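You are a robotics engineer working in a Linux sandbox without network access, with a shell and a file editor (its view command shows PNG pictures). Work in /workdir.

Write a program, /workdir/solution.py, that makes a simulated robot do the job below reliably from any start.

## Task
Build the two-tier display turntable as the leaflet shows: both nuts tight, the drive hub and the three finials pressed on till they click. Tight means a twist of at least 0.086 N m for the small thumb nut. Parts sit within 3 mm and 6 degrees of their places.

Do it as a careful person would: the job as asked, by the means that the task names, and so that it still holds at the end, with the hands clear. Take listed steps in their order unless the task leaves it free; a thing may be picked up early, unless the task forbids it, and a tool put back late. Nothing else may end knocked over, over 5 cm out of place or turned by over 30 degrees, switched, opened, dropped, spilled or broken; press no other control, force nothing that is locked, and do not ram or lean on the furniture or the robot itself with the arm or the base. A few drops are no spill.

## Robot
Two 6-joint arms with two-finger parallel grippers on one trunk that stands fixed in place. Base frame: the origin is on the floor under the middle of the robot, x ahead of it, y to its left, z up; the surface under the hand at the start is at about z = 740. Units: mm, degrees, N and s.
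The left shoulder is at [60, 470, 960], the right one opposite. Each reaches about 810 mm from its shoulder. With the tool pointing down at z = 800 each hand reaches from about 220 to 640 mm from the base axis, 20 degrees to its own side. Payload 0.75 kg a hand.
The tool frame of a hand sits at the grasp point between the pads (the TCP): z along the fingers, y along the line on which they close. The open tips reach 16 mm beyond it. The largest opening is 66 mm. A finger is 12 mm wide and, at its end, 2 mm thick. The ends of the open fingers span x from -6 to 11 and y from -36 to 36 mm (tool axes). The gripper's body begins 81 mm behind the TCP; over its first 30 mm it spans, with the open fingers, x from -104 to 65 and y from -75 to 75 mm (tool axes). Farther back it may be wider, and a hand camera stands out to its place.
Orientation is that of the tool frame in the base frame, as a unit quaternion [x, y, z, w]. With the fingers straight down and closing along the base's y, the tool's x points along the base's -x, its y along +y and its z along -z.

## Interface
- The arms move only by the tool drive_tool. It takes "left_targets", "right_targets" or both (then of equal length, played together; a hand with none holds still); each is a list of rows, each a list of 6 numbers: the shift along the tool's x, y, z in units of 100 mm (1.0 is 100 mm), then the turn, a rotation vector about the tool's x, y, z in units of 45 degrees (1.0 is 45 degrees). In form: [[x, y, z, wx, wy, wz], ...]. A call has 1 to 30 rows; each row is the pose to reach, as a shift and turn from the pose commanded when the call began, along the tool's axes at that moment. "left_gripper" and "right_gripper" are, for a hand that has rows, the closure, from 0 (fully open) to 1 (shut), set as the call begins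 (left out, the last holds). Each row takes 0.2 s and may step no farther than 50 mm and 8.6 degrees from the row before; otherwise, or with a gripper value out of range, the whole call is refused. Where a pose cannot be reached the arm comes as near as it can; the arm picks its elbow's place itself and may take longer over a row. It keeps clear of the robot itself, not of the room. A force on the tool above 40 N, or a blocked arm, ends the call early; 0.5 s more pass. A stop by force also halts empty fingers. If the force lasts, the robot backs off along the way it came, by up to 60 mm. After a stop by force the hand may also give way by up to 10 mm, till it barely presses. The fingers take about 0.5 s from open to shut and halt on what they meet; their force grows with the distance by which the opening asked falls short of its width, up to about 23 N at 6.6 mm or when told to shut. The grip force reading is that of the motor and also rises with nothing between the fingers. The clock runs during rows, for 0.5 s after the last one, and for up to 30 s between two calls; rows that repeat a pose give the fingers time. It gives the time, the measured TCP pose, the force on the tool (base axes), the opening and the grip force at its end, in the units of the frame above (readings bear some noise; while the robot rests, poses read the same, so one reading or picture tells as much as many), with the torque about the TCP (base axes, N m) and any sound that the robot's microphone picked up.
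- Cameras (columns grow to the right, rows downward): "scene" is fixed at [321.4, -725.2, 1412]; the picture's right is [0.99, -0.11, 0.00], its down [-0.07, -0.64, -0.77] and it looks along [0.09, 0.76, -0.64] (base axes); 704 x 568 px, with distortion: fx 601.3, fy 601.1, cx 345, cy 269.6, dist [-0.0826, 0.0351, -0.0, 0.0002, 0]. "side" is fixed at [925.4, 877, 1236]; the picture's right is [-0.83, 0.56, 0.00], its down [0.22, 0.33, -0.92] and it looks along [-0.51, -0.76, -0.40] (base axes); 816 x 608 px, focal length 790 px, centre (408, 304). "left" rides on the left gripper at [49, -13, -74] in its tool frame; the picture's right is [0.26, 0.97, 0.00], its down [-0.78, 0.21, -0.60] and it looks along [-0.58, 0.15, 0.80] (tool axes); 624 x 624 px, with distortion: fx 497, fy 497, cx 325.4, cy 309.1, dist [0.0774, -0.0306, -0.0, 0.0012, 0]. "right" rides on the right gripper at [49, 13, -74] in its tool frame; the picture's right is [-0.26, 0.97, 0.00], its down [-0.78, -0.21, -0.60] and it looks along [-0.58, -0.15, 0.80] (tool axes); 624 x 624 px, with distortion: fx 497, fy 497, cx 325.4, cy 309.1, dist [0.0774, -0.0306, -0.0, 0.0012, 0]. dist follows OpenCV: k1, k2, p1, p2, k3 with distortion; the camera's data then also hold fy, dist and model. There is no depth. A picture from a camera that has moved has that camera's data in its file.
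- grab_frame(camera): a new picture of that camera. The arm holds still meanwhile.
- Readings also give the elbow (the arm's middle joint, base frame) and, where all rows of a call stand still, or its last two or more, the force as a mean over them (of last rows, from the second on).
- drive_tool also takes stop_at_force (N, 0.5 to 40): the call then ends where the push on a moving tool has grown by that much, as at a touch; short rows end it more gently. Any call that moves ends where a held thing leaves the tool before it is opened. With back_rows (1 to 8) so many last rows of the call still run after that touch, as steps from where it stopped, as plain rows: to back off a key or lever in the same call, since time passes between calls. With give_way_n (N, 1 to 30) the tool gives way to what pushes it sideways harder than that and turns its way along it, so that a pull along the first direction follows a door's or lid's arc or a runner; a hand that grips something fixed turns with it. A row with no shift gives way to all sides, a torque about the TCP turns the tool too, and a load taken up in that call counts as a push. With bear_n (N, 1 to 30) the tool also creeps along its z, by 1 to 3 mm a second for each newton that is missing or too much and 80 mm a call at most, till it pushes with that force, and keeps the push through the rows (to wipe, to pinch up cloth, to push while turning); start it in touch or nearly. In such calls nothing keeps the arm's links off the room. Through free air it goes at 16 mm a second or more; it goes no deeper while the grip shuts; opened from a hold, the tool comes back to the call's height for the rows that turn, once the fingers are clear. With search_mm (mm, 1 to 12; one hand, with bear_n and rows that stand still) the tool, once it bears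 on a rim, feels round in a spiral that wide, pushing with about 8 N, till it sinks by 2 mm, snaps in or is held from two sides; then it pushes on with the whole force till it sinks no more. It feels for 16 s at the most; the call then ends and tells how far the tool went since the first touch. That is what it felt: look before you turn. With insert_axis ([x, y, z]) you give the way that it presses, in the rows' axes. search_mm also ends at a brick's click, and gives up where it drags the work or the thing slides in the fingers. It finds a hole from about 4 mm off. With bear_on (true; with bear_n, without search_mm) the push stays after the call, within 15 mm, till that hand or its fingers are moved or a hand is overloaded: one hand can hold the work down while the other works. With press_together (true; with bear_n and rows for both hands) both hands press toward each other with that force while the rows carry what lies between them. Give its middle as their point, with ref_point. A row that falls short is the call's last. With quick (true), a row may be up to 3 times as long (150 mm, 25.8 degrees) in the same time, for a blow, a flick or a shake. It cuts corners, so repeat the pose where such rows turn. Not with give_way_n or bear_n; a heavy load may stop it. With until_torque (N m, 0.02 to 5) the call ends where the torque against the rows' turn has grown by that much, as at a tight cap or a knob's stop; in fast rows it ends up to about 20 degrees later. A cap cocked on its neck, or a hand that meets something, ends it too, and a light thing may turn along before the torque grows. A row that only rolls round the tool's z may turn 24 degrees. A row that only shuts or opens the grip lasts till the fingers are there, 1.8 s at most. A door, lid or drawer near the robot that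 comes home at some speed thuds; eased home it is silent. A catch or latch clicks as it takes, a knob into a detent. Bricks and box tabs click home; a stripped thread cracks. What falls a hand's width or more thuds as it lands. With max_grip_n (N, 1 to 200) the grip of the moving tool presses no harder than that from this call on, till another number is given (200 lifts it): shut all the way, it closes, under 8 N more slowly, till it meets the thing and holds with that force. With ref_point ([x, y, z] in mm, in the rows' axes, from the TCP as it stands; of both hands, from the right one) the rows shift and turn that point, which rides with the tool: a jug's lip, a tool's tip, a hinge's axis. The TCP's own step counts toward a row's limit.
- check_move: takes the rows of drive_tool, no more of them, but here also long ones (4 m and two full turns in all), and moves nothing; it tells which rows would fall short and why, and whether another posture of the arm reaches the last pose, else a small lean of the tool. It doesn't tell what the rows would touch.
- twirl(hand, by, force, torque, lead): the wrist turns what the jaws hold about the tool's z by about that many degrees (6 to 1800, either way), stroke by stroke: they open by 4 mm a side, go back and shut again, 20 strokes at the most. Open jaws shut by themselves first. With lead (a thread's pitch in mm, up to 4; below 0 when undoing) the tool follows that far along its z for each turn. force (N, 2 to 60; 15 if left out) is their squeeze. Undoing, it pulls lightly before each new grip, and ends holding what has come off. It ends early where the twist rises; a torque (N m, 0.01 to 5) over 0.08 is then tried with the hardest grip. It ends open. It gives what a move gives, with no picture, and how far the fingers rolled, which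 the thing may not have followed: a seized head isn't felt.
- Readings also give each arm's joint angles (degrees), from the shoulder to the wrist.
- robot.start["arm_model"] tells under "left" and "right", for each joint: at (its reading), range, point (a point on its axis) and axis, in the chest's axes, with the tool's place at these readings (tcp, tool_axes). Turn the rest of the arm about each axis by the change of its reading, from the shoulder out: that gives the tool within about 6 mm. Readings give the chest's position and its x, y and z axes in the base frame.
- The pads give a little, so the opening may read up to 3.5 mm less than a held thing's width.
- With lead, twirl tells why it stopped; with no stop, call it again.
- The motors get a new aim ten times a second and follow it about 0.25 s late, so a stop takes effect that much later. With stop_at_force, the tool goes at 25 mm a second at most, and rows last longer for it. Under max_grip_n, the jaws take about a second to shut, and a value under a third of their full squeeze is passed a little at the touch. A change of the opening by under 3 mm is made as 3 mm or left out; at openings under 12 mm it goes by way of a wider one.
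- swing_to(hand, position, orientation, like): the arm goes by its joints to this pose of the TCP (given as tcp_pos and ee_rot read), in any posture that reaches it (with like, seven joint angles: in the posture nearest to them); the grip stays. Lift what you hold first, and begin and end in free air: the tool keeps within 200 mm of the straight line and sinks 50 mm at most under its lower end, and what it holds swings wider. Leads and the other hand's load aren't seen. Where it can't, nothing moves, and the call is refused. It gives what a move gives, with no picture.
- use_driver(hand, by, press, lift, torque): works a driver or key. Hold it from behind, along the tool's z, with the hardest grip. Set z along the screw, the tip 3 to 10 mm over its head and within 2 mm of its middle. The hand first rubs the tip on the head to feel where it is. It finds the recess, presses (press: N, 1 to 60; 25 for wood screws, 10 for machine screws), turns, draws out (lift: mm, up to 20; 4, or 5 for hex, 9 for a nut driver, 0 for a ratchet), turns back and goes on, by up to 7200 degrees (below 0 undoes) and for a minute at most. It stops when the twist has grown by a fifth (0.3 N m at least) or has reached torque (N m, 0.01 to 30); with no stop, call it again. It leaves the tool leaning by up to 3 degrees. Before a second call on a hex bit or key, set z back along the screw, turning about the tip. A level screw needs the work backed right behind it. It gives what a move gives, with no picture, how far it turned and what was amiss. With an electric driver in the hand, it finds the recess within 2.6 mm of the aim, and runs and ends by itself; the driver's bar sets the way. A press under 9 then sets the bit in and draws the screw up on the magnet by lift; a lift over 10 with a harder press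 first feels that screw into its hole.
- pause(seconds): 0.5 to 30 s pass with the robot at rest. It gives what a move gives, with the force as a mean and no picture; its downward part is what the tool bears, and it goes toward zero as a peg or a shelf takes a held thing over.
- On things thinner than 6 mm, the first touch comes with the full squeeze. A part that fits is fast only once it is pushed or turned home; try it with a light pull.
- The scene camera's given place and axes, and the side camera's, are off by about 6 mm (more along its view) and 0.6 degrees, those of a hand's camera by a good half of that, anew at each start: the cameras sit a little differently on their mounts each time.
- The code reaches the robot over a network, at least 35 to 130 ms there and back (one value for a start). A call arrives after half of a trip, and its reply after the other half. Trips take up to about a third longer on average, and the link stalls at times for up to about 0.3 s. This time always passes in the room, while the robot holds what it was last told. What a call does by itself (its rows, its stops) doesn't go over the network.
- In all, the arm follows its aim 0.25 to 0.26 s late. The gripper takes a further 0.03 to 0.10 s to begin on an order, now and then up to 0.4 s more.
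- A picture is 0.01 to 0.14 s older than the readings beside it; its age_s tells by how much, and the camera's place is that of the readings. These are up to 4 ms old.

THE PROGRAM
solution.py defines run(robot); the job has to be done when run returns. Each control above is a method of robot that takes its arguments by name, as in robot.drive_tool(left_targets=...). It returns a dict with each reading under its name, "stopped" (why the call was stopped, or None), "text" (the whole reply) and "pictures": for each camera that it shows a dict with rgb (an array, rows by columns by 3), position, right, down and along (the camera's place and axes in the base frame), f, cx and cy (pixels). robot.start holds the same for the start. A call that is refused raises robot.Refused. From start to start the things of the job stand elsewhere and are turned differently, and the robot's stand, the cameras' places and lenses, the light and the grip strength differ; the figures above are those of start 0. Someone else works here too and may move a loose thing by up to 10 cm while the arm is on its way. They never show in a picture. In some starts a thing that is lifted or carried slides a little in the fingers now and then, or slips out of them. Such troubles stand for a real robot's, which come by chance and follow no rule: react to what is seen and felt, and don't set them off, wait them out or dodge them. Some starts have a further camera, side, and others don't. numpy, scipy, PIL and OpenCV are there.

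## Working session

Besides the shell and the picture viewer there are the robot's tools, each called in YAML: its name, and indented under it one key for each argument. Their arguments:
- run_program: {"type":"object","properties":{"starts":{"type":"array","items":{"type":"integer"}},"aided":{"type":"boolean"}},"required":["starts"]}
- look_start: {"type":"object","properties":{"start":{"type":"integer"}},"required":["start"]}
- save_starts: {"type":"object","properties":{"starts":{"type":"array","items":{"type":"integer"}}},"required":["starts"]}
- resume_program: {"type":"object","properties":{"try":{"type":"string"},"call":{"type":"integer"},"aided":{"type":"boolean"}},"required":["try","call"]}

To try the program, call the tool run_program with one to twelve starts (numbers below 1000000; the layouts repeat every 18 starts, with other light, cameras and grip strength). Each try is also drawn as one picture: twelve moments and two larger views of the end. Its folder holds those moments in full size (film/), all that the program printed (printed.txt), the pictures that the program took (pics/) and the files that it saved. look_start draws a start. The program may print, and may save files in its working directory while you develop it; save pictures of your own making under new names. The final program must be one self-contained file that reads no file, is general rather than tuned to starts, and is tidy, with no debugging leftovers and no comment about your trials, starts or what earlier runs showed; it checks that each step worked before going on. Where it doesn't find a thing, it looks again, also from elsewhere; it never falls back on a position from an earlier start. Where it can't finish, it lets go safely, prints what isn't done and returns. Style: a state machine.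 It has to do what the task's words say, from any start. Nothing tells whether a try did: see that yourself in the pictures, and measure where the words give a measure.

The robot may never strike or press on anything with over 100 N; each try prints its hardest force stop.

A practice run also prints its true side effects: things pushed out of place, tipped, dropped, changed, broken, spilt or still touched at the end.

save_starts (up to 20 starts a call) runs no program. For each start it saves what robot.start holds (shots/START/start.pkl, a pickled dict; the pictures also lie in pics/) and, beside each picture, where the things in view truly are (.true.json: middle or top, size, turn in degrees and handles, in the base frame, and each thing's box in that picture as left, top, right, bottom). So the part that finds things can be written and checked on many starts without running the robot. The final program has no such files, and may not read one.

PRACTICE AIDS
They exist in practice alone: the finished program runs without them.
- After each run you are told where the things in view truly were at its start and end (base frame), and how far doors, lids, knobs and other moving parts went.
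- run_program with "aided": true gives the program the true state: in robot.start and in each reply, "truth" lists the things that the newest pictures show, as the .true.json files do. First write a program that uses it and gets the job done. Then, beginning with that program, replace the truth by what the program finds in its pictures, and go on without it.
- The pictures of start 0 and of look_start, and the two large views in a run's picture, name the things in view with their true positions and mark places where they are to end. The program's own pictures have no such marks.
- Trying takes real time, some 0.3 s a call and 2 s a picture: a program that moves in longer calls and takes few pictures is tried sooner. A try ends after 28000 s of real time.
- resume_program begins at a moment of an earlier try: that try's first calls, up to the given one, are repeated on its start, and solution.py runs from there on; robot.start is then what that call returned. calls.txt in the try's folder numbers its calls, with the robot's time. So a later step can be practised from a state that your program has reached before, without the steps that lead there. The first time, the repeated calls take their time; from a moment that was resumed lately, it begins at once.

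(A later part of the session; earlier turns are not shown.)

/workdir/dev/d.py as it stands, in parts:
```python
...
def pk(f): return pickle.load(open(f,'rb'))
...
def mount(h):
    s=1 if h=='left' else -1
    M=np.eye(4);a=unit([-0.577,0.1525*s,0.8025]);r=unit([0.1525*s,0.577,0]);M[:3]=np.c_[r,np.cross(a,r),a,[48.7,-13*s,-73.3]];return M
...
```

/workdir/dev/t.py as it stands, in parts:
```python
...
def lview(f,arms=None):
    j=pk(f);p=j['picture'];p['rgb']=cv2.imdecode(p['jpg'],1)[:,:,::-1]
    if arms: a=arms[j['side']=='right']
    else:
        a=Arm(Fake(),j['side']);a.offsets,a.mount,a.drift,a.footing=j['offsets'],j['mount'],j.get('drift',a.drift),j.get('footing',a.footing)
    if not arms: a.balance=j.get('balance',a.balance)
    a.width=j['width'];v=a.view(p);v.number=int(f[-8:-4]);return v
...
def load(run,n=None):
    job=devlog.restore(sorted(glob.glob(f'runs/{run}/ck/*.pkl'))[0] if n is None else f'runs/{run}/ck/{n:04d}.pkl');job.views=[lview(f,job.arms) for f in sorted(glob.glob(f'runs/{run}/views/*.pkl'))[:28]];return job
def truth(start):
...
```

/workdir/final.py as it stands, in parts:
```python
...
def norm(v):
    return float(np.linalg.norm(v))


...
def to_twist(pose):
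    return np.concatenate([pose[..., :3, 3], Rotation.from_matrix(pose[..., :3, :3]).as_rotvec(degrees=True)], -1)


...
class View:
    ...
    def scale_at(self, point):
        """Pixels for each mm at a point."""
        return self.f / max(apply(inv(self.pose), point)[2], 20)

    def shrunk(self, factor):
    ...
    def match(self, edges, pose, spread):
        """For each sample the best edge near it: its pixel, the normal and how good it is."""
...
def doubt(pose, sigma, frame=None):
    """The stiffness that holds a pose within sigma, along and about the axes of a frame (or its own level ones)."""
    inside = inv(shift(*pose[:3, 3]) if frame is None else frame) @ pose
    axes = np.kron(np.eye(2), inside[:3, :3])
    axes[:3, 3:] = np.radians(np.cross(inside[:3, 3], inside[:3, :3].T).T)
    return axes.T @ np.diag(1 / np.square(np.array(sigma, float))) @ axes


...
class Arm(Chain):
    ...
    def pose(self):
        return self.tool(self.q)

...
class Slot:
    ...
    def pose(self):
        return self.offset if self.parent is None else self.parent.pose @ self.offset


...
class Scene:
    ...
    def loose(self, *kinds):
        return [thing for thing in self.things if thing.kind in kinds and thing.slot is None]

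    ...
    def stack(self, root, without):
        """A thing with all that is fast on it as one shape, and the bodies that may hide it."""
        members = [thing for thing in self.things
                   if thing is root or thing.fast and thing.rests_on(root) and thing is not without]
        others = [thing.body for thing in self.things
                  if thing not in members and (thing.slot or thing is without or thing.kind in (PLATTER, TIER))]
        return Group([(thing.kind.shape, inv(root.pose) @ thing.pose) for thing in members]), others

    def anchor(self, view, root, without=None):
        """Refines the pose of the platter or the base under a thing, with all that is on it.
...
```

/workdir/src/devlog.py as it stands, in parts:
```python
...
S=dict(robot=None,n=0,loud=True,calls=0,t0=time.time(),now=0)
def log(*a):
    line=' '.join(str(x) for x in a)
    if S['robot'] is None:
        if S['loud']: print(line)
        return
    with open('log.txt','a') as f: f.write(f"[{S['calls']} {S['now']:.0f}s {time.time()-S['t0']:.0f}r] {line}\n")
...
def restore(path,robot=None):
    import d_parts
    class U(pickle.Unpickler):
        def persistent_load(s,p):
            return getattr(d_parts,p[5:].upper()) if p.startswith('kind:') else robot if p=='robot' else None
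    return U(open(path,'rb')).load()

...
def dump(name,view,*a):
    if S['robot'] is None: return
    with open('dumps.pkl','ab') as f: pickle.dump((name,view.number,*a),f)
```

```bash
cd /workdir && export OMP_NUM_THREADS=1 && grep -E "plan|held|inserted|BLOCKED|gauge" runs/053_start76/log.txt | sed -e 's/ [0-9]*s [0-9]*r\]/]/' -e 's/  */ /g' | awk '/plan/{print substr($0,1,70); f=1; next} /held/{if(f)print "    ",$0; f=0; next} {print "    ",substr($0,1,60)}' | head -150; cat src/i_spot.py | sed -n '/^def fit_held/,/^def [a-z]*(/p'; ls runs/053_start76/dbg | sed -n 1,60p | tr '\n' ' '
```

```text
[96] plan motor [542. 65. 764.] left to [442. 227. 758.] True costs 4.
     [115] held 0.67 [-0.05 -0.61 -2.23 -0.29 -0.04 0.21]
     [126] inserted [13.01 0.21]
     [126] BLOCKED 13.0
     [141] inserted [12.57 0.48]
     [141] BLOCKED 12.6
     [155] inserted [12.61 0.14]
     [155] BLOCKED 12.6
     [177] inserted [13.13 2.14]
     [177] BLOCKED 13.1
     [188] inserted [1.87 1.64]
[193] plan motor [543. 63. 766.] left to [442. 226. 759.] True costs 7
     [208] held 0.71 [ 0.1 -0.54 -1.78 -0.14 0.09 0.07]
     [220] inserted [12.41 0.12]
     [220] BLOCKED 12.4
     [242] inserted [1.62 0.54]
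     [248] gauge motor 0.63 283 [ 0.13 -0.74 0.3 ] [ 0.11 -0.08 0
[248] plan nut [358. -69. 752.] left to [414. 226. 778.] True costs 1.
     [265] held 0.8 [ 0.47 -0.76 -0.81 -0.52 1.86 -0.14]
     [277] inserted [6.82 1.03]
     [283] gauge nut 0.61 82 [-0.05 -0.06 7.05] [ 0.93 0.7 -0. ]
     [286] gauge nut 0.61 109 [-0.07 -0.41 5.02] [-1.23 -0.24 0. 
     [388] gauge nut 0.65 98 [-0.54 -0.21 0.81] [-0.74 1.04 0. ]
[388] plan nut [410. 89. 753.] left to [471. 227. 777.] True costs 0.0
     [401] held 0.85 [-0.89 -0.93 -1.75 -0.45 0.04 0. ]
     [409] inserted [14.45 1.87]
     [409] BLOCKED 14.5
     [422] inserted [13.53 1.98]
     [422] BLOCKED 13.5
     [443] inserted [7.14 2.71]
     [449] gauge nut 0.62 110 [ 0.71 -0.02 5.98] [-0.57 -1.51 0. 
     [452] gauge nut 0.66 107 [ 0.14 -0.6 5.67] [-0.74 -0.75 0. ]
     [552] gauge nut 0.61 109 [-0. -0.6 1.56] [-0.65 0.17 -0. ]
     [554] gauge nut 0.63 115 [ 0.1 -0.56 1.1 ] [-0.62 -0.7 -0. ]
[554] plan hub [ 334. -184. 754.] right to [265. 0. 746.] False costs 
     [573] held 0.65 [-0. -0.19 0.06 -0.09 -0.16 -0.09]
     [578] inserted [-0.28 0.21]
[583] plan hub [265. 0. 753.] left to [441. 241. 784.] True costs 0.5 
     [586] gauge motor 0.6 216 [ 0.26 -0.33 0.24] [ 0.15 0.11 -0.
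     [600] held 0.63 [ 0.43 -0.35 -1.73 0.08 0.18 0.21]
     [614] inserted [1.7 0.62]
     [620] gauge hub 0.63 297 [0.19 0.02 0.26] [ 0.19 -0.09 -0.16
[620] plan bracket [412. 433. 763.] left to [490. 192. 758.] True cost
     [635] held 0.76 [ 0.79 -0.54 -1.77 0.03 -0. 0.12]
     [650] inserted [1.54 1.24]
     [656] gauge bracket 0.61 254 [ 0.45 0.11 -0.32] [ 0.03 -0.5 
[656] plan bracket [279. 343. 763.] left to [394. 289. 758.] True cost
     [671] held 0.71 [ 0.65 -0.54 -1.99 0.07 0.15 0.12]
     [688] inserted [1.8 0.8]
     [694] gauge bracket 0.62 254 [0.15 0.29 0.08] [-0.26 0.02 0.
[694] plan bracket [586. 258. 763.] left to [490. 289. 758.] True cost
     [708] held 0.75 [-0.48 -0.56 -2.41 0.34 -0.54 0.16]
     [719] inserted [9.08 0.85]
     [719] BLOCKED 9.1
     [733] inserted [8.97 0.82]
     [733] BLOCKED 9.0
     [747] inserted [10.04 2.59]
     [747] BLOCKED 10.0
     [760] inserted [8.33 1. ]
     [760] BLOCKED 8.3
     [774] inserted [2.33 1.84]
[779] plan bracket [588. 257. 766.] left to [490. 288. 758.] True cost
     [798] held 0.75 [ 1.79 -0.42 -1.68 0.27 -0.03 -0. ]
     [810] inserted [2.38 0.95]
     [816] gauge bracket 0.49 152 [-0.16 -0.19 0.64] [ 0.38 -0.03
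[816] plan bracket [329. 649. 762.] left to [394. 192. 758.] True cost
     [832] held 0.76 [ 0.9 -0.55 -1.61 -0.14 -0.01 0.08]
     [843] inserted [1.37 0.51]
     [849] gauge bracket 0.67 253 [ 0.27 -0.28 -0.31] [0.09 0.13 
[849] plan roller [317. 86. 760.] left to [395. 192. 788.] True costs 
     [867] held 0.72 [ 0.8 -0.41 -1.06 0. 0.84 -0.18]
     [884] inserted [2.3 0.48]
     [890] gauge roller 0.78 87 [-0.32 -0.48 1.54] [ 0.1 -0.45 -0
[890] plan roller [317. 28. 759.] left to [490. 288. 788.] True costs 
     [909] held 0.74 [ 0.93 -0.43 -1.09 0. 0.81 -0.14]
     [927] inserted [2.32 1.32]
     [933] gauge roller 0.83 85 [ 0.59 -0.04 2.02] [-0.39 -0.37 -
[933] plan roller [317. -30. 759.] left to [394. 289. 788.] True costs
     [950] held 0.71 [ 0.56 -0.41 -1.09 -0. 0.61 -0.04]
     [962] inserted [1.41 0.53]
     [968] gauge roller 0.77 82 [ 0.38 -0.17 1.12] [-0.12 -0.17 0
[968] plan roller [317. -88. 759.] left to [491. 192. 788.] True costs
     [986] held 0.58 [ 2.16 -0.88 0.14 -0.01 0.31 -0.03]
     [997] inserted [19.14 2.05]
     [997] BLOCKED 19.1
     [1013] inserted [19.59 1.67]
     [1013] BLOCKED 19.6
     [1029] inserted [2.7 0.41]
     [1035] gauge roller 0.82 77 [ 0.18 -0.04 1.39] [-0.01 0.49 0
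     [1037] gauge hub 0.64 293 [0.18 0.02 0.3 ] [-0.22 -0.26 -0.3
     [1037] gauge bracket 0.49 105 [-0.03 -0.09 -0.14] [-0.15 0.0
     [1037] gauge bracket 0.47 58 [ 0.08 0.17 -0.23] [0.26 0.2 0.
     [1037] gauge bracket 0.76 84 [ 0.25 0.08 -0.38] [ 0.16 -0.11
     [1037] gauge bracket 0.55 102 [0.08 0.2 0.65] [-0.2 -0.68 -0
     [1037] gauge roller 0.28 86 [-0.58 -0.19 0.72] [0.07 0.27 0.
     [1037] gauge roller 0.68 61 [0.27 0.23 1.09] [-0.18 -0.47 0.
     [1037] gauge roller 0.76 82 [0.38 0.02 1.15] [-0.09 0.16 -0.
     [1037] gauge roller 0.0 8 [-0.04 -0.08 2.57] [ 0.1 0.07 -0. 
     [1039] gauge roller 0.34 64 [ 0.26 -0.33 0.87] [0.68 0.05 0.
     [1039] gauge roller 0.74 77 [ 0.54 -0.24 -0.83] [-0.24 0.1 -
[1039] plan platter [473. 609. 761.] left to [442. 240. 800.] True cos
     [1041] gauge hub 0.63 308 [ 0.09 -0.05 0.17] [ 0.14 -0.39 -0
     [1055] held 0.65 [ 0.89 -0.45 -2.22 0.17 -0.19 0.16]
     [1065] inserted [1.74 1.01]
     [1072] gauge platter 0.73 452 [ 0.78 -0.25 0.64] [ 0.04 0.02
[1072] plan pillar [457. 90. 785.] left to [398. 214. 805.] True costs
     [1091] held 0.55 [ 1.02 -0.68 -2.04 -0.24 0.28 0. ]
     [1104] inserted [2.29 2.34]
     [1110] gauge pillar 0.54 86 [-0.02 0.08 0.39] [-0.04 0.11 0.
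[1110] plan pillar [457. 41. 785.] left to [443. 292. 806.] True costs
     [1129] held 0.68 [ 0.58 -0.72 -1.65 -0.49 0.33 0.04]
     [1142] inserted [1.73 1.8 ]
     [1148] gauge pillar 0.52 91 [-0.06 -0.04 0.31] [-0. 0.07 -0.
[1148] plan pillar [457. -9. 785.] left to [489. 213. 806.] True costs
     [1167] held 0.58 [ 1.19 -0.69 -2.3 -0.2 -0.47 0.05]
     [1180] inserted [2.16 0.28]
     [1186] gauge pillar 0.69 91 [-0.11 -0.06 0.42] [-0.09 -0.07 
     [1188] gauge pillar 0.61 91 [-0.02 -0.04 -0.26] [ 0.02 0.23 
     [1188] gauge pillar 0.6 49 [-0.04 -0.08 0.33] [-0.37 -0.04 0
     [1188] gauge pillar 0.45 91 [-0.01 0.09 0.27] [0.14 0.04 0. 
[1188] plan tier [547. -69. 768.] right to [316. -1. 764.] False costs
     [1206] held 0.77 [-0.16 -0.18 0.08 -0. 0.09 -0.11]
     [1213] inserted [0.2 1.46]
[1218] plan tier [317. 0. 774.] left to [445. 240. 870.] True costs 0.
     [1239] held 0.66 [ 1.28 -0.64 -1.99 -0.09 0.24 0.21]
     [1252] inserted [2.06 0.63]
     [1259] gauge tier 0.5 266 [ 0.33 -0.2 0.52] [-0.06 -0.03 0.0
[1259] plan finial [282. 155. 756.] left to [400. 214. 874.] True cost
     [1273] held 0.82 [ 0.63 -0.29 -1.11 0.43 0.03 0.03]
     [1286] inserted [3.59 0.17]
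     [1296] gauge finial 0.76 54 [ 0.25 -0.16 -0.8 ] [-0.16 0.28 
[1296] plan finial [605. 34. 755.] left to [445. 292. 875.] True costs
     [1311] held 0.88 [ 0.47 -0.49 -0.94 -1.5 2.87 -1.06]
     [1326] inserted [2.08 0.92]
     [1331] gauge finial 0.73 40 [-0.3 -0.2 0.93] [-0.5 0.25 0. ]
[1331] plan finial [ 363. -124. 756.] left to [490. 214. 875.] True co
     [1345] held 0.91 [ 0.33 -0.33 -2.42 0.87 -0.66 -0.41]
     [1360] inserted [2.74 0.74]
     [1366] gauge finial 0.77 44 [-0.06 -0.15 0.64] [ 0.16 -0.32 
     [1368] gauge finial 0.85 35 [-0.02 -0.07 1.26] [-0.08 -0.2 0
     [1368] gauge finial 0.8 46 [ 0.17 -0.09 0.81] [-0.13 -0.03 -
     [1368] gauge finial 0.76 43 [-0.02 -0.27 0.23] [ 0.3 0.1 -0.
def fit_held(view, kind, pose):
    """Fits a part between the fingers, where it may have slid or swivelled. Its distance shows poorly."""
    scale, shape, fits = view.scale_at(apply(view.tool, TIP)), copy(kind.shape), []
    coarse, fine, pivot = view.shrunk(1.5 / scale), view.shrunk(3.5 / scale), view.tool @ shift(*TIP - 4 * UP)
    shape.colours = [colour.replace('brass', '') for colour in shape.colours]
    for pitch in (0, 0, -10, 10, -25, 25):
        guess = start = pivot @ ry(pitch) @ inv(pivot) @ pose
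        stiffness = doubt(start, [6, 0.7, 6, 1.5, 3, 3], pivot)
        if fits:
            guess = coarse.slide(kind.shape, start, 8)[0]
            guess = coarse.fit(kind.shape, guess, stiffness, (3, 2, 1.3), (), start).pose
        fits.append(fine.fit(shape, guess, stiffness, (3.5, 2.5, 1.5, 1.2)[bool(fits):], (), start))
        fits[-1].rank -= np.dot(kind.miss(fits[-1].pose, pose), (0.015, 0.01))
        if len(fits) > 1 and max(fit.rank for fit in fits) > 0.55:
            break
    best = max(fits, key=lambda fit: fit.rank)
    centre = apply(best.pose, shape.centre)
    ray, moved = unit(centre - view.pose[:3, 3]), centre - apply(pose, shape.centre)
    likely = 0.5 + shape.radius / 20 + norm(np.cross(moved, ray))
    best.pose = shift(*(np.clip(moved @ ray, -likely, likely) - moved @ ray) * ray) @ best.pose
    dump('held', view, kind.name, pose, best.pose, best.score)  # dev
    show(view, [(kind.shape, best.pose)], f'held {best.score:.2f}')  # dev
    return best
0069_study65.jpg 0069_study67.jpg 0069_study69.jpg 0076_study71.jpg 0076_study73.jpg 0076_study76.jpg 0084_study79.jpg 0084_study81.jpg 0084_study84.jpg 0090_study86.jpg 0090_study88.jpg 0090_study90.jpg 0096_study92.jpg 0096_study94.jpg 0096_study96.jpg 0099_relocate.jpg 0104_relocate.jpg 0115_anchor.jpg 0115_held.jpg 0118_anchor.jpg 0118_held.jpg 0127_blocked.jpg 0130_anchor.jpg 0130_held.jpg 0134_anchor.jpg 0134_held.jpg 0142_blocked.jpg 0146_anchor.jpg 0146_held.jpg 0150_anchor.jpg 0150_held.jpg 0156_blocked.jpg 0161_anchor.jpg 0161_held.jpg 0165_anchor.jpg 0165_held.jpg 0178_blocked.jpg 0182_held.jpg 0185_held.jpg 0195_relocate.jpg 0199_relocate.jpg 0208_anchor.jpg 0208_held.jpg 0211_anchor.jpg 0211_held.jpg 0221_blocked.jpg 0225_anchor.jpg 0225_held.jpg 0229_anchor.jpg 0229_held.jpg 0248_anchor.jpg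 0248_gauge.jpg 0250_relocate.jpg 0253_relocate.jpg 0265_anchor.jpg 0265_held.jpg 0269_anchor.jpg 0269_held.jpg 0283_anchor.jpg 0283_gauge.jpg 
```

```bash
cd /workdir && cat src/c_view.py
```

```text
from b_shape import *  # dev

# ---------------------------------------------------------------------------
# Pictures, and fitting shapes to their edges
# ---------------------------------------------------------------------------

OPPONENT = np.float32([[1 / 3, 1 / 3, 1 / 3], [0.9, -0.9, 0], [0.45, 0.45, -0.9]])


def sample(image, uv):
    """Bilinear samples of an image at an array (n, m, 2) of pixels."""
    if not uv.size:
        return np.zeros(uv.shape[:2] + image.shape[2:])
    return cv2.remap(image, np.ascontiguousarray(uv, np.float32), None, cv2.INTER_LINEAR,
                     borderMode=cv2.BORDER_REPLICATE)


class View:
    """An undistorted picture with the camera's pose and the things that may hide others in it.

    To save memory, the images derived from it are kept only for the views that were used last.
    """

    def __init__(self, picture):
        self.f, self.middle = picture['f'], np.array([picture['cx'], picture['cy']], float)
        lens = np.array([[self.f, 0, picture['cx']], [0, picture.get('fy', self.f), picture['cy']], [0, 0, 1]])
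        pinhole = lens.copy()
        pinhole[1, 1] = self.f
        self.size = np.array(picture['rgb'].shape[1::-1])
        maps = cv2.initUndistortRectifyMap(lens, np.array(picture.get('dist', np.zeros(5)), float), None,
                                           pinhole, tuple(self.size), cv2.CV_32FC1)
        rgb = cv2.remap(np.float32(picture['rgb']), *maps, cv2.INTER_CUBIC, borderMode=cv2.BORDER_REPLICATE)
        self.valid = cv2.erode(np.uint8((maps[0] > 0) & (maps[0] < self.size[0] - 1) & (maps[1] > 0)
                                        & (maps[1] < self.size[1] - 1)), np.ones((7, 7)), borderValue=0)
        self.packed = np.uint16(256 * cv2.GaussianBlur(np.clip(rgb, 0, 255), (0, 0), 0.6))
        self.given = np.eye(4)
        self.given[:3] = np.c_[picture['right'], picture['down'], picture['along'], picture['position']]
        self.pose = self.given = to_pose(to_twist(self.given))
        self.blockers, self.bare, self.balance = [], None, (1, 1, 1)

    @property
    def rgb(self):
        return self.packed * np.float32(1 / 256)

    @property
    @lru_cache(maxsize=8)
    def lab(self):
        return cv2.transform(self.rgb, OPPONENT)

    def project(self, points):
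        local = apply(inv(self.pose), points)
        return self.middle + self.f * local[..., :2] / np.maximum(local[..., 2:], 1e-3)

    def rays(self, uv):
        uv = np.asarray(uv, float)
        flat = np.concatenate([(uv - self.middle) / self.f, np.ones(uv.shape[:-1] + (1,))], -1)
        return unit(flat) @ self.pose[:3, :3].T

    def on_level(self, uv, z):
        rays = self.rays(uv)
        return self.pose[:3, 3] + rays * (z - self.pose[2, 3]) / np.minimum(rays[..., 2:], -1e-3)

    def shows(self, uv, mask=None):
        pixel = np.clip(np.round(uv), 0, self.size - 1).astype(int)
        return (self.valid if mask is None else mask)[pixel[..., 1], pixel[..., 0]] > 0

    def uncovered(self, bodies=(), margin=4):
        """A mask of the pixels that show neither the fingers nor any of some (shape, pose) pairs."""
        mask = self.valid.copy()
        for shape, pose in self.blockers + list(bodies):
            for solid in shape.solids:
                corners = apply(pose, solid)
                if apply(inv(self.pose), corners)[:, 2].min() > 1:
                    cv2.fillConvexPoly(mask, cv2.convexHull(np.int32(self.project(corners).clip(-9999, 9999))), 0)
        return cv2.erode(mask, np.ones((2 * margin + 1,) * 2))

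    def bare_of_fingers(self, uv):
        if self.bare is None:
            self.bare = self.uncovered()
        return self.shows(uv, self.bare)

    def scale_at(self, point):
        """Pixels for each mm at a point."""
        return self.f / max(apply(inv(self.pose), point)[2], 20)

    def shrunk(self, factor):
        if factor > 0.8:
            return self
        small = copy(self)
        small.packed, small.valid = (cv2.resize(image, None, None, factor, factor, cv2.INTER_AREA)
                                     for image in (self.packed, self.valid))
        small.f, small.middle = self.f * factor, (self.middle + 0.5) * factor - 0.5
        small.size, small.bare = np.array(small.valid.shape[::-1]), None
        small.valid[[0, -1]] = small.valid[:, [0, -1]] = 0
        return small

    def colour(self, name, lenient=False):
        """How much each pixel looks like the named colour, from 0 to 1. Leniently, metal may glare or mirror."""
        return self.colour_map(name, lenient and name in ('brass', 'steel'), self.balance)

    @lru_cache(maxsize=24)
    def colour_map(self, name, lenient, balance):
        if not lenient:
            return np.float32(colour_likeness(name, self.rgb, balance))
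        like, rgb = self.colour(name), self.rgb
        if name == 'steel':
            return cv2.dilate(like, np.ones((2 * int(self.f / 160) + 1,) * 2))
        glare = ramp(rgb[..., 0], 238, 250) * ramp(rgb[..., 1], 195, 215)
        tinged = colour_likeness(name, rgb, np.multiply(balance, [0.85, 1, 1]))
        return np.float32(np.maximum.reduce([like, glare, tinged]))

    def border(self, name, uv, inward):
        """How well the border of a colour shows at some pixels, from 0.25 to 1."""
        rise = sample(self.colour(name, True), uv + 3 * inward) - sample(self.colour(name), uv - 3 * inward)
        return 0.25 + 0.75 * np.clip(1.6 * rise, 0, 1)

    def depth(self, rays, things, margin=0.0):
        """The distance along each ray to the nearest of some (shape, pose) pairs."""
        nearest = np.full(len(rays), np.inf)
        for shape, pose in things:
            eye = apply(inv(pose), self.pose[:3, 3])
            nearest = np.minimum(nearest, shape.cast(eye, rays @ pose[:3, :3], -margin)[0])
        return nearest

    def sees(self, points, others=()):
        offset = np.atleast_2d(points) - self.pose[:3, 3]
        clear = self.depth(unit(offset), self.blockers + list(others)) > np.linalg.norm(offset, axis=1)
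        return clear & self.shows(self.project(np.atleast_2d(points)))

    def edges(self, shape, pose, others=(), margin=0.8):
        """The visible edge samples of a shape: points, tangents, and the colours left and right of them."""
        eye = apply(inv(pose), self.pose[:3, 3])
        points, tangents, keep = shape.outline(eye)
        rays, reach = unit(points - eye), np.linalg.norm(points - eye, axis=1)
        aside = np.cross(rays, tangents)
        keep &= (np.linalg.norm(aside, axis=1) > 0.25) & self.shows(self.project(apply(pose, points)))
        index = np.flatnonzero(keep)
        index = index[shape.cast(eye, rays[index], 0.06)[0] > reach[index] - 0.1]
        hidden = self.depth(rays[index] @ pose[:3, :3].T, self.blockers + list(others), margin)
        index = index[hidden > reach[index] + 0.5]
        names = np.array(shape.colours + [None], object)
        sides = []
        for side in (-1, 1):
            step = side * unit(aside[index]) * (2.0 / self.f + 0.25 / reach[index, None])
            distance, which = shape.cast(eye, unit(rays[index] + step))
            sides.append(names[np.where(np.isfinite(distance), which, -1)])
        return Edges(points[index], tangents[index], sides)

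    def locate(self, edges, pose):
        """Pixels of edge samples, and the edges' normals there."""
        points = apply(pose, edges.points)
        uv = self.project(points)
        along = unit(self.project(points + 0.1 * edges.tangents @ pose[:3, :3].T) - uv)
        return uv, np.c_[-along[:, 1], along[:, 0]]

    def profiles(self, edges, uv, normal, reach):
        """Edge strength and quality along each normal, at whole pixels from -reach to reach."""
        steps = np.arange(-reach - 3, reach + 4)
        grid = uv[:, None] + steps[:, None] * normal[:, None]
        along = normal[:, None, ::-1] * [1.3, -1.3]
        lab = (sample(self.lab, grid) + sample(self.lab, grid + along) + sample(self.lab, grid - along)) / 3
        strength = np.linalg.norm(lab[:, 4:-2] - lab[:, 2:-4], axis=2)
        contrast = strength / (lab[:, 3:-3, 0] + 30)
        quality = contrast**2 / (contrast**2 + 0.07**2)
        for name, sign in edges.signs.items():
            rows = sign != 0
            quality[rows] *= self.border(name, grid[rows, 3:-3], (sign[:, None] * normal)[rows, None])
        return strength, quality

    def match(self, edges, pose, spread):
        """For each sample the best edge near it: its pixel, the normal and how good it is."""
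        uv, normal = self.locate(edges, pose)
        reach = int(np.ceil(2.5 * spread)) + 1
        strength, quality = self.profiles(edges, uv, normal, reach)
        before, here, after = strength[:, :-2], strength[:, 1:-1], strength[:, 2:]
        peak = (here >= before) & (here > after)
        offset = np.arange(1 - reach, reach) + peak * 0.5 * (after - before) / np.maximum(
            2 * here - before - after, 1e-6)
        quality = quality[:, 1:-1] * peak
        best = (np.arange(len(uv)), np.argmax(quality * np.exp(-0.5 * (offset / spread)**2), axis=1))
        return uv + offset[best][:, None] * normal, normal, quality[best]

    def agreement(self, edges, pose):
        """For each sample, how well an edge shows right there."""
        target, _, quality = self.match(edges, pose, 1.2)
        return quality * np.exp(-0.5 * ((target - self.locate(edges, pose)[0])**2).sum(1) / 1.2**2)

    def slide(self, shape, pose, reach, others=()):
        """Shifts a shape across the picture, by up to reach pixels, to where its edges fit best."""
        edges = self.edges(shape, pose, others)
        if len(edges.points) < 8:
            return pose, 0.0
        uv, normal = self.locate(edges, pose)
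        offsets = np.arange(-reach, reach + 1, 2.0)
        moves = np.stack(np.meshgrid(offsets, offsets), -1).reshape(-1, 2)
        chosen, score = np.arange(0, len(uv), len(uv) // 200 + 1), 0
        for rows in np.array_split(chosen, min(len(moves) // 1000 + 1, 8)):
            grid = uv[rows, None] + moves
            a, b = (sample(self.lab, grid + 2 * side * normal[rows, None]) for side in (-1, 1))
            contrast = np.linalg.norm(b - a, axis=2) / (0.5 * (a + b)[..., 0] + 30)
            quality = contrast**2 / (contrast**2 + 0.12**2)
            for name, sign in edges.signs.items():
                inward = (sign[:, None] * normal)[rows, None]
                quality *= np.where(sign[rows, None], self.border(name, grid, inward), 1)
            score += quality.sum(0) / len(chosen)
        centre = apply(pose, edges.points.mean(0))
        offset = centre - self.pose[:3, 3]
        ray = self.rays(self.project(centre) + moves[score.argmax()])
        return shift(*(ray * norm(offset) - offset)) @ pose, float(score.max())

    def fit(self, shape, pose, stiffness, spreads=(4, 2, 1.2), others=(), prior=None):
        """Refines a shape's pose, which is held to the prior one with the given stiffness."""
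        prior = pose if prior is None else prior
        result = Fit(pose, 0.0, 0, stiffness)
        for i, spread in enumerate(spreads):
            if i in (0, len(spreads) - 1):
                edges = self.edges(shape, pose, others)
            if len(edges.points) < 8:
                return result
            target, normal, quality = self.match(edges, pose, spread)
            for _ in range(4):
                in_camera = inv(self.pose) @ pose
                x = apply(in_camera, edges.points)
                miss = ((target - self.middle - self.f * x[:, :2] / x[:, 2:]) * normal).sum(1)
                push = np.c_[normal, -(normal * x[:, :2]).sum(1) / x[:, 2]] * self.f / x[:, 2:] @ in_camera[:3, :3]
                rows = np.c_[push, np.radians(np.cross(edges.points, push))]
                weight = quality / (1 + (miss / (0.5 * spread))**2)**2
                scale = 2.0 / (1 + weight.sum() / 60)
                information = scale * (rows.T * weight) @ rows + stiffness
                pull = scale * rows.T @ (weight * miss) - stiffness @ to_twist(inv(prior) @ pose)
                pose = pose @ to_pose(np.linalg.solve(information, pull))
        score = float(np.mean(quality * np.exp(-0.5 * (miss / 0.9)**2)))
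        return Fit(pose, score, len(miss), information)


class Edges:
    """Edge samples of a shape in its own frame; signs tell on which side a colour lies."""

    def __init__(self, points, tangents, sides):
        self.points, self.tangents = points, tangents
        plain = (sides[0] == '') | (sides[1] == '')
        self.signs = {name: ((sides[1] == name).astype(int) - (sides[0] == name)) * ~(plain & (name == 'grey'))
                      for name in set(np.r_[sides[0], sides[1]]) if name}
        self.signs = {name: sign for name, sign in self.signs.items() if sign.any()}


class Fit:
    """A fitted pose, the share of its edges that were found, their number, and the pose's information."""

    def __init__(self, pose, score, count, information):
        self.pose, self.score, self.count, self.information = pose, score, count, information
        self.rank = score


def doubt(pose, sigma, frame=None):
    """The stiffness that holds a pose within sigma, along and about the axes of a frame (or its own level ones)."""
    inside = inv(shift(*pose[:3, 3]) if frame is None else frame) @ pose
    axes = np.kron(np.eye(2), inside[:3, :3])
    axes[:3, 3:] = np.radians(np.cross(inside[:3, 3], inside[:3, :3].T).T)
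    return axes.T @ np.diag(1 / np.square(np.array(sigma, float))) @ axes


def ramp(x, low, high):
    return np.clip((x - low) / (high - low), 0, 1)


def colour_likeness(name, rgb, balance):
    r, g, b = (rgb[..., i] * np.float32(balance[i]) + 4 for i in range(3))
    if name == 'blue':
        return ramp(b / r, 1.25, 1.7)
    if name == 'green':
        return ramp(g / np.maximum(r, b), 1.12, 1.4)
    if name == 'red':
        return ramp(r / g, 1.5, 2.0) * ramp(b / g, 0.68, 0.82)
    if name == 'orange':
        return ramp(r / g, 1.45, 1.75) * ramp(b / g, 0.75, 0.62)
    if name == 'brass':
        return ramp(b / g, 0.66, 0.5) * ramp(r / g, 1.48, 1.33) * ramp(r / g, 0.85, 0.98)
    if name == 'black':
        return ramp(np.maximum(r, g), 95, 55)
    if name in ('grey', 'steel'):
        return ramp(b / r, 0.8, 0.96)
    raise KeyError(name)
```

```bash
cd /workdir && export OMP_NUM_THREADS=1 && cat > dev/z1.py <<'E'
from t import *
import re,j_scene,h_find
devlog.S['loud']=False
runs=sorted(r for n in ('046','047','051','053') for r in glob.glob(f'runs/{n}_*'))
num=lambda s:[float(x) for x in re.findall(r'-?\d+\.?\d*',s)]
out=[]
for r in runs[int(sys.argv[1])::2]:
    L=open(r+'/log.txt').read().splitlines()
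    D={}
    with open(r+'/dumps.pkl','rb') as f:
        try:
            while 1:
                d=pickle.load(f);D[d[1]]=d
        except EOFError: pass
    ck=None
    for l in L:
        m=re.match(r'\[(\d+) \d+s \d+r\] +(\S+)(.*)',l)
        if not m: continue
        n,w,rest=int(m[1]),m[2],m[3]
        if w=='plan': ck=n;kind=rest.split()[0];final='True' in rest;c=np.array(num(rest)[:3]);first=None;tries=0
        elif w=='held':
            vn=n
            if first is None: first=num(rest)[1:4]
        elif w=='anchor': az=num(rest)[4]
        elif w=='inserted' and final and kind in('motor','bracket','roller','nut','hub'):
            tries+=1
            if tries>1: continue
            job=devlog.restore(f'{r}/ck/{ck:04d}.pkl');sc=job.scene
            th=min(sc.loose(*PARTS),key=lambda t:norm(t.centre-c));th.pose=D[vn][4]
            v=lview(f'{r}/views/{vn:04d}.pkl',job.arms);base=sc.all(BASE)[0]
            sc.anchor(v,base,th);p0=base.pose
            group,others=sc.stack(base,th);small=v.shrunk(2.2/v.scale_at(th.centre))
            f0=small.fit(group,p0,doubt(p0,[3,3,0.01,.3,.3,1.5]),(2,1.3,1.2),others)
            f1=small.fit(group,p0,doubt(p0,[3,3,3,.3,.3,1.5]),(3,2,1.3,1.2),others)
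            sig=np.sqrt(inv(f1.information)[2,2])
            out.append(dict(run=r[5:],n=n,kind=kind,side=v.arm.side,ins=num(rest)[0],az=az,z0=p0[2,3]-base.slot.pose[2,3],z1=f1.pose[2,3]-base.slot.pose[2,3],s0=f0.score,s1=f1.score,sig=sig,first=first,d=(f1.pose-p0)[:3,3]))
pickle.dump(out,open(f'/tmp/z1_{sys.argv[1]}.pkl','wb'))
E
(python dev/z1.py 0 & python dev/z1.py 1; wait); cat > dev/z2.py <<'E'
import pickle,numpy as np,collections
np.set_printoptions(suppress=True,precision=1,linewidth=200)
o=pickle.load(open('/tmp/z1_0.pkl','rb'))+pickle.load(open('/tmp/z1_1.pkl','rb'))
G=collections.defaultdict(list)
for d in o: G[d['run'],d['side']].append(d)
rows=[]
for k in sorted(G):
    g=[d for d in G[k] if d['kind'] in('motor','bracket','roller') and d['ins']<4]
    if len(g)<3: continue
    f=lambda key:np.array([d[key] for d in g])
    nb=sum(d['ins']>(9 if d['kind']=='nut' else 5) for d in G[k])
    print(k[0],k[1][0],len(g),'blk',nb,'ins %.1f±%.1f'%(f('ins').mean(),f('ins').std()),'z0 %.1f'%f('z0').mean(),'z1 %.1f±%.1f'%(f('z1').mean(),f('z1').std()),'ds %.3f'%(f('s1')-f('s0')).mean(),'sig %.2f'%f('sig').mean(),'held',np.median(f('first'),0))
    rows+=[(d['ins'],d['z1']-d['az'],d['first'][2]) for d in g]
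R=np.array(rows);print(np.corrcoef(R.T).round(2).tolist(),R[:,0].std(),(R[:,0]-R[:,1]).std(),R.mean(0))
E
python dev/z2.py
```

```text
046_start54 l 5 blk 0 ins 0.0±0.5 z0 0.1 z1 0.2±0.3 ds 0.003 sig 0.27 held [-0.2 -0.1 -0. ]
046_start55 l 8 blk 0 ins 0.3±0.7 z0 0.3 z1 0.4±0.5 ds 0.003 sig 0.32 held [-0.4 -0.2 -0.4]
046_start56 l 8 blk 0 ins 0.1±0.4 z0 0.4 z1 0.4±0.4 ds 0.000 sig 0.33 held [-0.2 -0.1 -0.3]
046_start57 l 8 blk 0 ins 0.2±0.5 z0 0.2 z1 0.3±0.5 ds 0.002 sig 0.34 held [-0.1 -0.3 -0.3]
046_start58 l 9 blk 1 ins 0.5±0.5 z0 -0.0 z1 -0.0±0.4 ds 0.002 sig 0.38 held [-0.4 -0.2 -0.7]
046_start59 l 9 blk 0 ins 0.6±0.5 z0 0.2 z1 0.3±0.5 ds 0.002 sig 0.37 held [-0.2 -0.1 -0.3]
046_start60 l 8 blk 0 ins 0.3±0.5 z0 0.4 z1 0.5±0.4 ds 0.003 sig 0.34 held [-0.3 -0.3 -0.5]
046_start61 l 9 blk 1 ins 0.4±0.5 z0 0.2 z1 0.3±0.4 ds 0.001 sig 0.33 held [-0.3 -0.2 -0.5]
047_start54 l 7 blk 0 ins 0.3±0.4 z0 0.2 z1 0.2±0.3 ds 0.001 sig 0.30 held [-0.5 -0.2 -0.1]
047_start62 l 9 blk 0 ins 0.3±0.3 z0 0.2 z1 0.3±0.4 ds 0.001 sig 0.36 held [-0.3 -0.2 -0.4]
047_start63 l 8 blk 0 ins 0.2±0.6 z0 0.5 z1 0.6±0.3 ds 0.003 sig 0.31 held [-0.4 -0.1 -0.3]
047_start65 l 9 blk 0 ins 0.6±0.6 z0 0.1 z1 0.2±0.4 ds 0.002 sig 0.38 held [ 0.  -0.2 -0.4]
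047_start66 l 9 blk 0 ins 0.5±0.7 z0 -0.0 z1 -0.0±0.6 ds 0.001 sig 0.40 held [-0.2 -0.1 -0.2]
047_start67 l 9 blk 0 ins 0.1±0.5 z0 0.1 z1 0.2±0.3 ds 0.003 sig 0.35 held [-0.1 -0.2 -0.2]
047_start68 l 8 blk 1 ins 0.1±0.3 z0 0.3 z1 0.3±0.4 ds 0.001 sig 0.37 held [-0.3 -0.1 -0.3]
051_start69 l 9 blk 0 ins 0.7±0.6 z0 -0.1 z1 -0.1±0.5 ds 0.001 sig 0.39 held [-0.3 -0.2 -0.5]
051_start70 l 9 blk 0 ins 0.5±0.5 z0 0.3 z1 0.4±0.5 ds 0.001 sig 0.38 held [-0.1 -0.3 -0.4]
051_start71 l 9 blk 0 ins 0.3±0.4 z0 0.3 z1 0.3±0.4 ds 0.002 sig 0.39 held [-0.4 -0.4 -0.2]
051_start72 l 7 blk 1 ins 0.2±0.7 z0 0.5 z1 0.6±0.4 ds 0.002 sig 0.30 held [-0.4  0.  -0.1]
051_start72 r 3 blk 0 ins 0.6±0.4 z0 0.1 z1 0.2±0.3 ds 0.000 sig 0.28 held [ 0.9  0.  -1.2]
051_start73 l 8 blk 0 ins 0.4±0.7 z0 0.3 z1 0.4±0.5 ds 0.004 sig 0.35 held [-0.3 -0.1 -0.1]
051_start74 l 8 blk 0 ins 0.3±0.6 z0 0.4 z1 0.4±0.4 ds 0.000 sig 0.31 held [-0.4 -0.2 -0.2]
051_start75 l 5 blk 3 ins 0.1±0.4 z0 0.4 z1 0.6±0.2 ds 0.003 sig 0.33 held [-0.2 -0.3 -0.2]
053_start100 l 4 blk 0 ins -0.3±0.1 z0 0.4 z1 0.5±0.7 ds 0.009 sig 0.29 held [-0.6  0.1  0.2]
053_start100 r 5 blk 0 ins 0.3±0.3 z0 0.1 z1 0.2±0.4 ds 0.001 sig 0.34 held [ 0.6  0.1 -0.6]
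053_start76 l 7 blk 5 ins 1.9±0.4 z0 0.3 z1 0.4±0.4 ds 0.002 sig 0.36 held [ 0.8 -0.4 -1.6]
053_start77 l 9 blk 0 ins 0.8±0.5 z0 -0.1 z1 -0.1±0.4 ds 0.001 sig 0.37 held [-0.3 -0.2 -0.3]
053_start78 l 8 blk 0 ins 0.4±0.5 z0 0.4 z1 0.4±0.4 ds 0.001 sig 0.38 held [-0.4 -0.3 -0.3]
053_start79 l 9 blk 0 ins 0.3±0.5 z0 0.2 z1 0.3±0.3 ds 0.004 sig 0.39 held [-0.3 -0.2 -0.1]
053_start80 l 9 blk 0 ins 0.1±0.4 z0 0.3 z1 0.4±0.5 ds 0.001 sig 0.34 held [-0.2  0.1 -0.6]
053_start81 l 8 blk 0 ins 0.4±0.6 z0 0.1 z1 0.1±0.5 ds 0.002 sig 0.38 held [-0.2 -0.2 -0.5]
053_start83 l 9 blk 0 ins 0.4±0.6 z0 0.1 z1 0.1±0.4 ds 0.001 sig 0.39 held [-0.2 -0.1 -0.1]
[[1.0, -0.44, -0.38], [-0.44, 1.0, 0.1], [-0.38, 0.1, 1.0]] 0.6067146363466591 0.6788600359753946 [ 0.4  0.1 -0.3]
```

```bash
cd /workdir && export OMP_NUM_THREADS=1 && cat > dev/z3.py <<'E'
from t import *
import re
runs=sorted(r for n in ('046','047','051','053') for r in glob.glob(f'runs/{n}_*'))
for r in runs:
    fs=sorted(glob.glob(r+'/views/*.pkl'))
    job=devlog.restore(sorted(glob.glob(r+'/ck/*.pkl'))[0])
    s=r[5:]
    for f,arm in zip((fs[0],fs[7]),job.arms):
        p=pk(f)['picture']
        s+=f" | f{p['f']:.0f} c{p['cx']:.0f},{p['cy']:.0f} k{p['dist'][0]:+.3f} m{to_twist(arm.mount@inv(arm.finger_mount))[:3].round(1)} fm{to_twist(arm.finger_mount@inv(arm.listed_mount))[:3].round(1)}"
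    print(re.sub(' +',' ',s))
print(p.keys())
E
python dev/z3.py
```

```text
046_start54 | f497 c325,309 k+0.077 m[-0.1 -0.1 0.3] fm[ 5.8 1.7 -3.8] | f497 c325,309 k+0.077 m[ 0.3 -0. 0.3] fm[-2.7 2. -4.2]
046_start55 | f497 c325,309 k+0.077 m[-0.2 -0.3 -0.2] fm[0.6 3. 3. ] | f497 c325,309 k+0.077 m[ 0.2 -0.2 0.1] fm[ 1.9 0.1 -3.1]
046_start56 | f497 c325,309 k+0.077 m[-0. -0.1 0. ] fm[ 0.4 -1. -1.6] | f497 c325,309 k+0.077 m[ 0.1 -0.2 0.3] fm[-1.2 3.4 1.5]
046_start57 | f497 c325,309 k+0.077 m[-0.2 -0.3 0.1] fm[-1.9 2.6 1.6] | f497 c325,309 k+0.077 m[ 1.1 0.1 -0.7] fm[ 4.7 3.6 -7.2]
046_start58 | f497 c325,309 k+0.077 m[ 0. -0.2 -0.1] fm[-1.6 1.9 4.4] | f497 c325,309 k+0.077 m[-0. -0.2 -0. ] fm[ 0.4 -5.8 -0.6]
046_start59 | f497 c325,309 k+0.077 m[-0.1 -0.1 0.2] fm[-1.4 2.4 4.7] | f497 c325,309 k+0.077 m[-0.1 -0.3 0.3] fm[-2.6 -0.3 -0.7]
046_start60 | f497 c325,309 k+0.077 m[-0.2 -0.3 0.6] fm[ 2.4 1. -4.3] | f497 c325,309 k+0.077 m[ 0.2 -0.1 0.3] fm[ 2.9 -1.2 -6.1]
046_start61 | f497 c325,309 k+0.077 m[-0.1 -0.2 0.7] fm[ 5. 0.8 -1.6] | f497 c325,309 k+0.077 m[-0.2 -0. 0.3] fm[ 0.2 -1.2 -1.9]
047_start54 | f497 c325,309 k+0.077 m[-0. -0.3 0.2] fm[ 5.8 1.7 -3.8] | f497 c325,309 k+0.077 m[ 0.3 -0. 0.3] fm[-2.7 2. -4.2]
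047_start62 | f497 c325,309 k+0.077 m[-0. -0.2 0.8] fm[ 0.1 -2.2 2.4] | f497 c325,309 k+0.077 m[-0.4 -0.3 0.3] fm[-2.4 0.8 2.7]
047_start63 | f497 c325,309 k+0.077 m[-0.2 -0.1 0.5] fm[ 3.2 -0.2 -3.4] | f497 c325,309 k+0.077 m[ 0.1 -0.1 0. ] fm[-1.5 0.9 4.7]
047_start64 | f497 c325,309 k+0.077 m[-0. -0.1 -0.5] fm[-0.1 3.1 -0.7] | f497 c325,309 k+0.077 m[-0.9 0.1 -4.9] fm[-4. -0.4 3.9]
047_start65 | f497 c325,309 k+0.077 m[ 0. -0.2 -0.2] fm[-0.3 1.3 6. ] | f497 c325,309 k+0.077 m[0.1 0. 0.4] fm[-2.6 -4.1 1.1]
047_start66 | f497 c325,309 k+0.077 m[-0.1 -0.1 0.1] fm[-1.7 -0.9 -2.6] | f497 c325,309 k+0.077 m[ 0. -0.1 -0.2] fm[-0.7 -1. -4.6]
047_start67 | f497 c325,309 k+0.077 m[ 0. -0.2 0.2] fm[ 3.6 -2.9 -0.6] | f497 c325,309 k+0.077 m[ 0.1 -0.1 -0.1] fm[ 2.7 0.2 -2.9]
047_start68 | f497 c325,309 k+0.077 m[-0.1 -0.1 -0.1] fm[-1.3 3.1 10.3] | f497 c325,309 k+0.077 m[ 0.6 -0. -0.1] fm[ 2.8 2. -9.1]
051_start69 | f497 c325,309 k+0.077 m[-0.1 -0.2 0. ] fm[-1.9 2.6 0.5] | f497 c325,309 k+0.077 m[0.1 0.2 0. ] fm[-1.4 -0.6 -3. ]
051_start70 | f497 c325,309 k+0.077 m[-0.2 -0.3 0.6] fm[-0.5 0.1 -3.2] | f497 c325,309 k+0.077 m[ 0. -0.1 0.1] fm[ 1.9 -2.2 -4.2]
051_start71 | f497 c325,309 k+0.077 m[-0.2 -0.3 0.1] fm[-4.4 1. 0.2] | f497 c325,309 k+0.077 m[-0. -0.3 0.1] fm[ 0.5 1.2 -1.3]
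051_start72 | f497 c325,309 k+0.077 m[-0.1 -0.1 0.1] fm[ 5.9 0.5 -7.1] | f497 c325,309 k+0.077 m[ 0.1 -0.1 0.4] fm[-2.2 2.6 2.5]
051_start73 | f497 c325,309 k+0.077 m[-0.1 -0.1 0.1] fm[-3.5 5.6 5.6] | f497 c325,309 k+0.077 m[-0. -0.3 0.3] fm[-5.4 -2.6 7.1]
051_start74 | f497 c325,309 k+0.077 m[-0.1 -0.2 -0.2] fm[-2.2 -1.4 5. ] | f497 c325,309 k+0.077 m[ 0.3 -0.4 0.5] fm[ 5.1 0.2 -2.8]
051_start75 | f497 c325,309 k+0.077 m[-0.1 -0.2 0.3] fm[-1.8 -4.5 -2.1] | f497 c325,309 k+0.077 m[ 0.1 -0.1 0.1] fm[ 2.6 -2.1 -0.9]
051_start82 | f497 c325,309 k+0.077 m[ 0. -0.1 -0.7] fm[ 6.6 0.6 -4.1] | f497 c325,309 k+0.077 m[ 0.1 -0.1 0.1] fm[ 2.6 -0.9 -5.1]
053_start100 | f497 c325,309 k+0.077 m[-0.1 0. -0.6] fm[ 3.4 -0.7 -5.3] | f497 c325,309 k+0.077 m[ 0.2 -0. -0.1] fm[-1.6 -0.1 4. ]
053_start76 | f497 c325,309 k+0.077 m[ 1.1 -0.6 -1.5] fm[ 6.7 -1.7 -6.4] | f497 c325,309 k+0.077 m[ 0.1 -0.1 0. ] fm[-1.4 -0.1 -1.8]
053_start77 | f497 c325,309 k+0.077 m[-0. -0.1 0.2] fm[ 5.4 1. -2.6] | f497 c325,309 k+0.077 m[-0.1 -0.2 0.2] fm[-0.8 -1.1 2.6]
053_start78 | f497 c325,309 k+0.077 m[-0.2 -0.3 0.9] fm[-1.3 -1.2 0.9] | f497 c325,309 k+0.077 m[ 0. -0.1 0.6] fm[ 0.6 -1.8 -2.5]
053_start79 | f497 c325,309 k+0.077 m[-0.1 -0.1 0.4] fm[-0.7 -0.2 0.2] | f497 c325,309 k+0.077 m[ 0.1 -0.2 0.2] fm[ 4.4 -2.2 -4.8]
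053_start80 | f497 c325,309 k+0.077 m[ 1.8 -2.7 -5.1] fm[ 3. -2.6 1.9] | f497 c325,309 k+0.077 m[-0.3 -0.5 0.2] fm[-0.3 2.5 0.9]
053_start81 | f497 c325,309 k+0.077 m[-0.2 -0.2 0.5] fm[-3.3 -1.5 -0.1] | f497 c325,309 k+0.077 m[-0.1 0.1 0.2] fm[ 0.8 0.4 -2.1]
053_start83 | f497 c325,309 k+0.077 m[-0.1 -0.1 -0.5] fm[-0.2 -2.3 -4.9] | f497 c325,309 k+0.077 m[ 0.1 -0.1 -0.1] fm[ 1.8 3.9 -3.4]
dict_keys(['position', 'right', 'down', 'along', 'f', 'cx', 'cy', 'fy', 'dist', 'model', 'age_s', 'jpg'])
```

```bash
cd /workdir && python - <<'E'
import cv2,numpy as np
d='runs/053_start76/dbg/'
ims=[cv2.imread(d+f) for f in ('0118_held.jpg','0118_anchor.jpg','0708_held.jpg','0708_anchor.jpg')]
cv2.imwrite('/tmp/a.png',np.vstack([np.hstack(ims[:2]),np.hstack(ims[2:])]))
E
```

```text
(no output)
```

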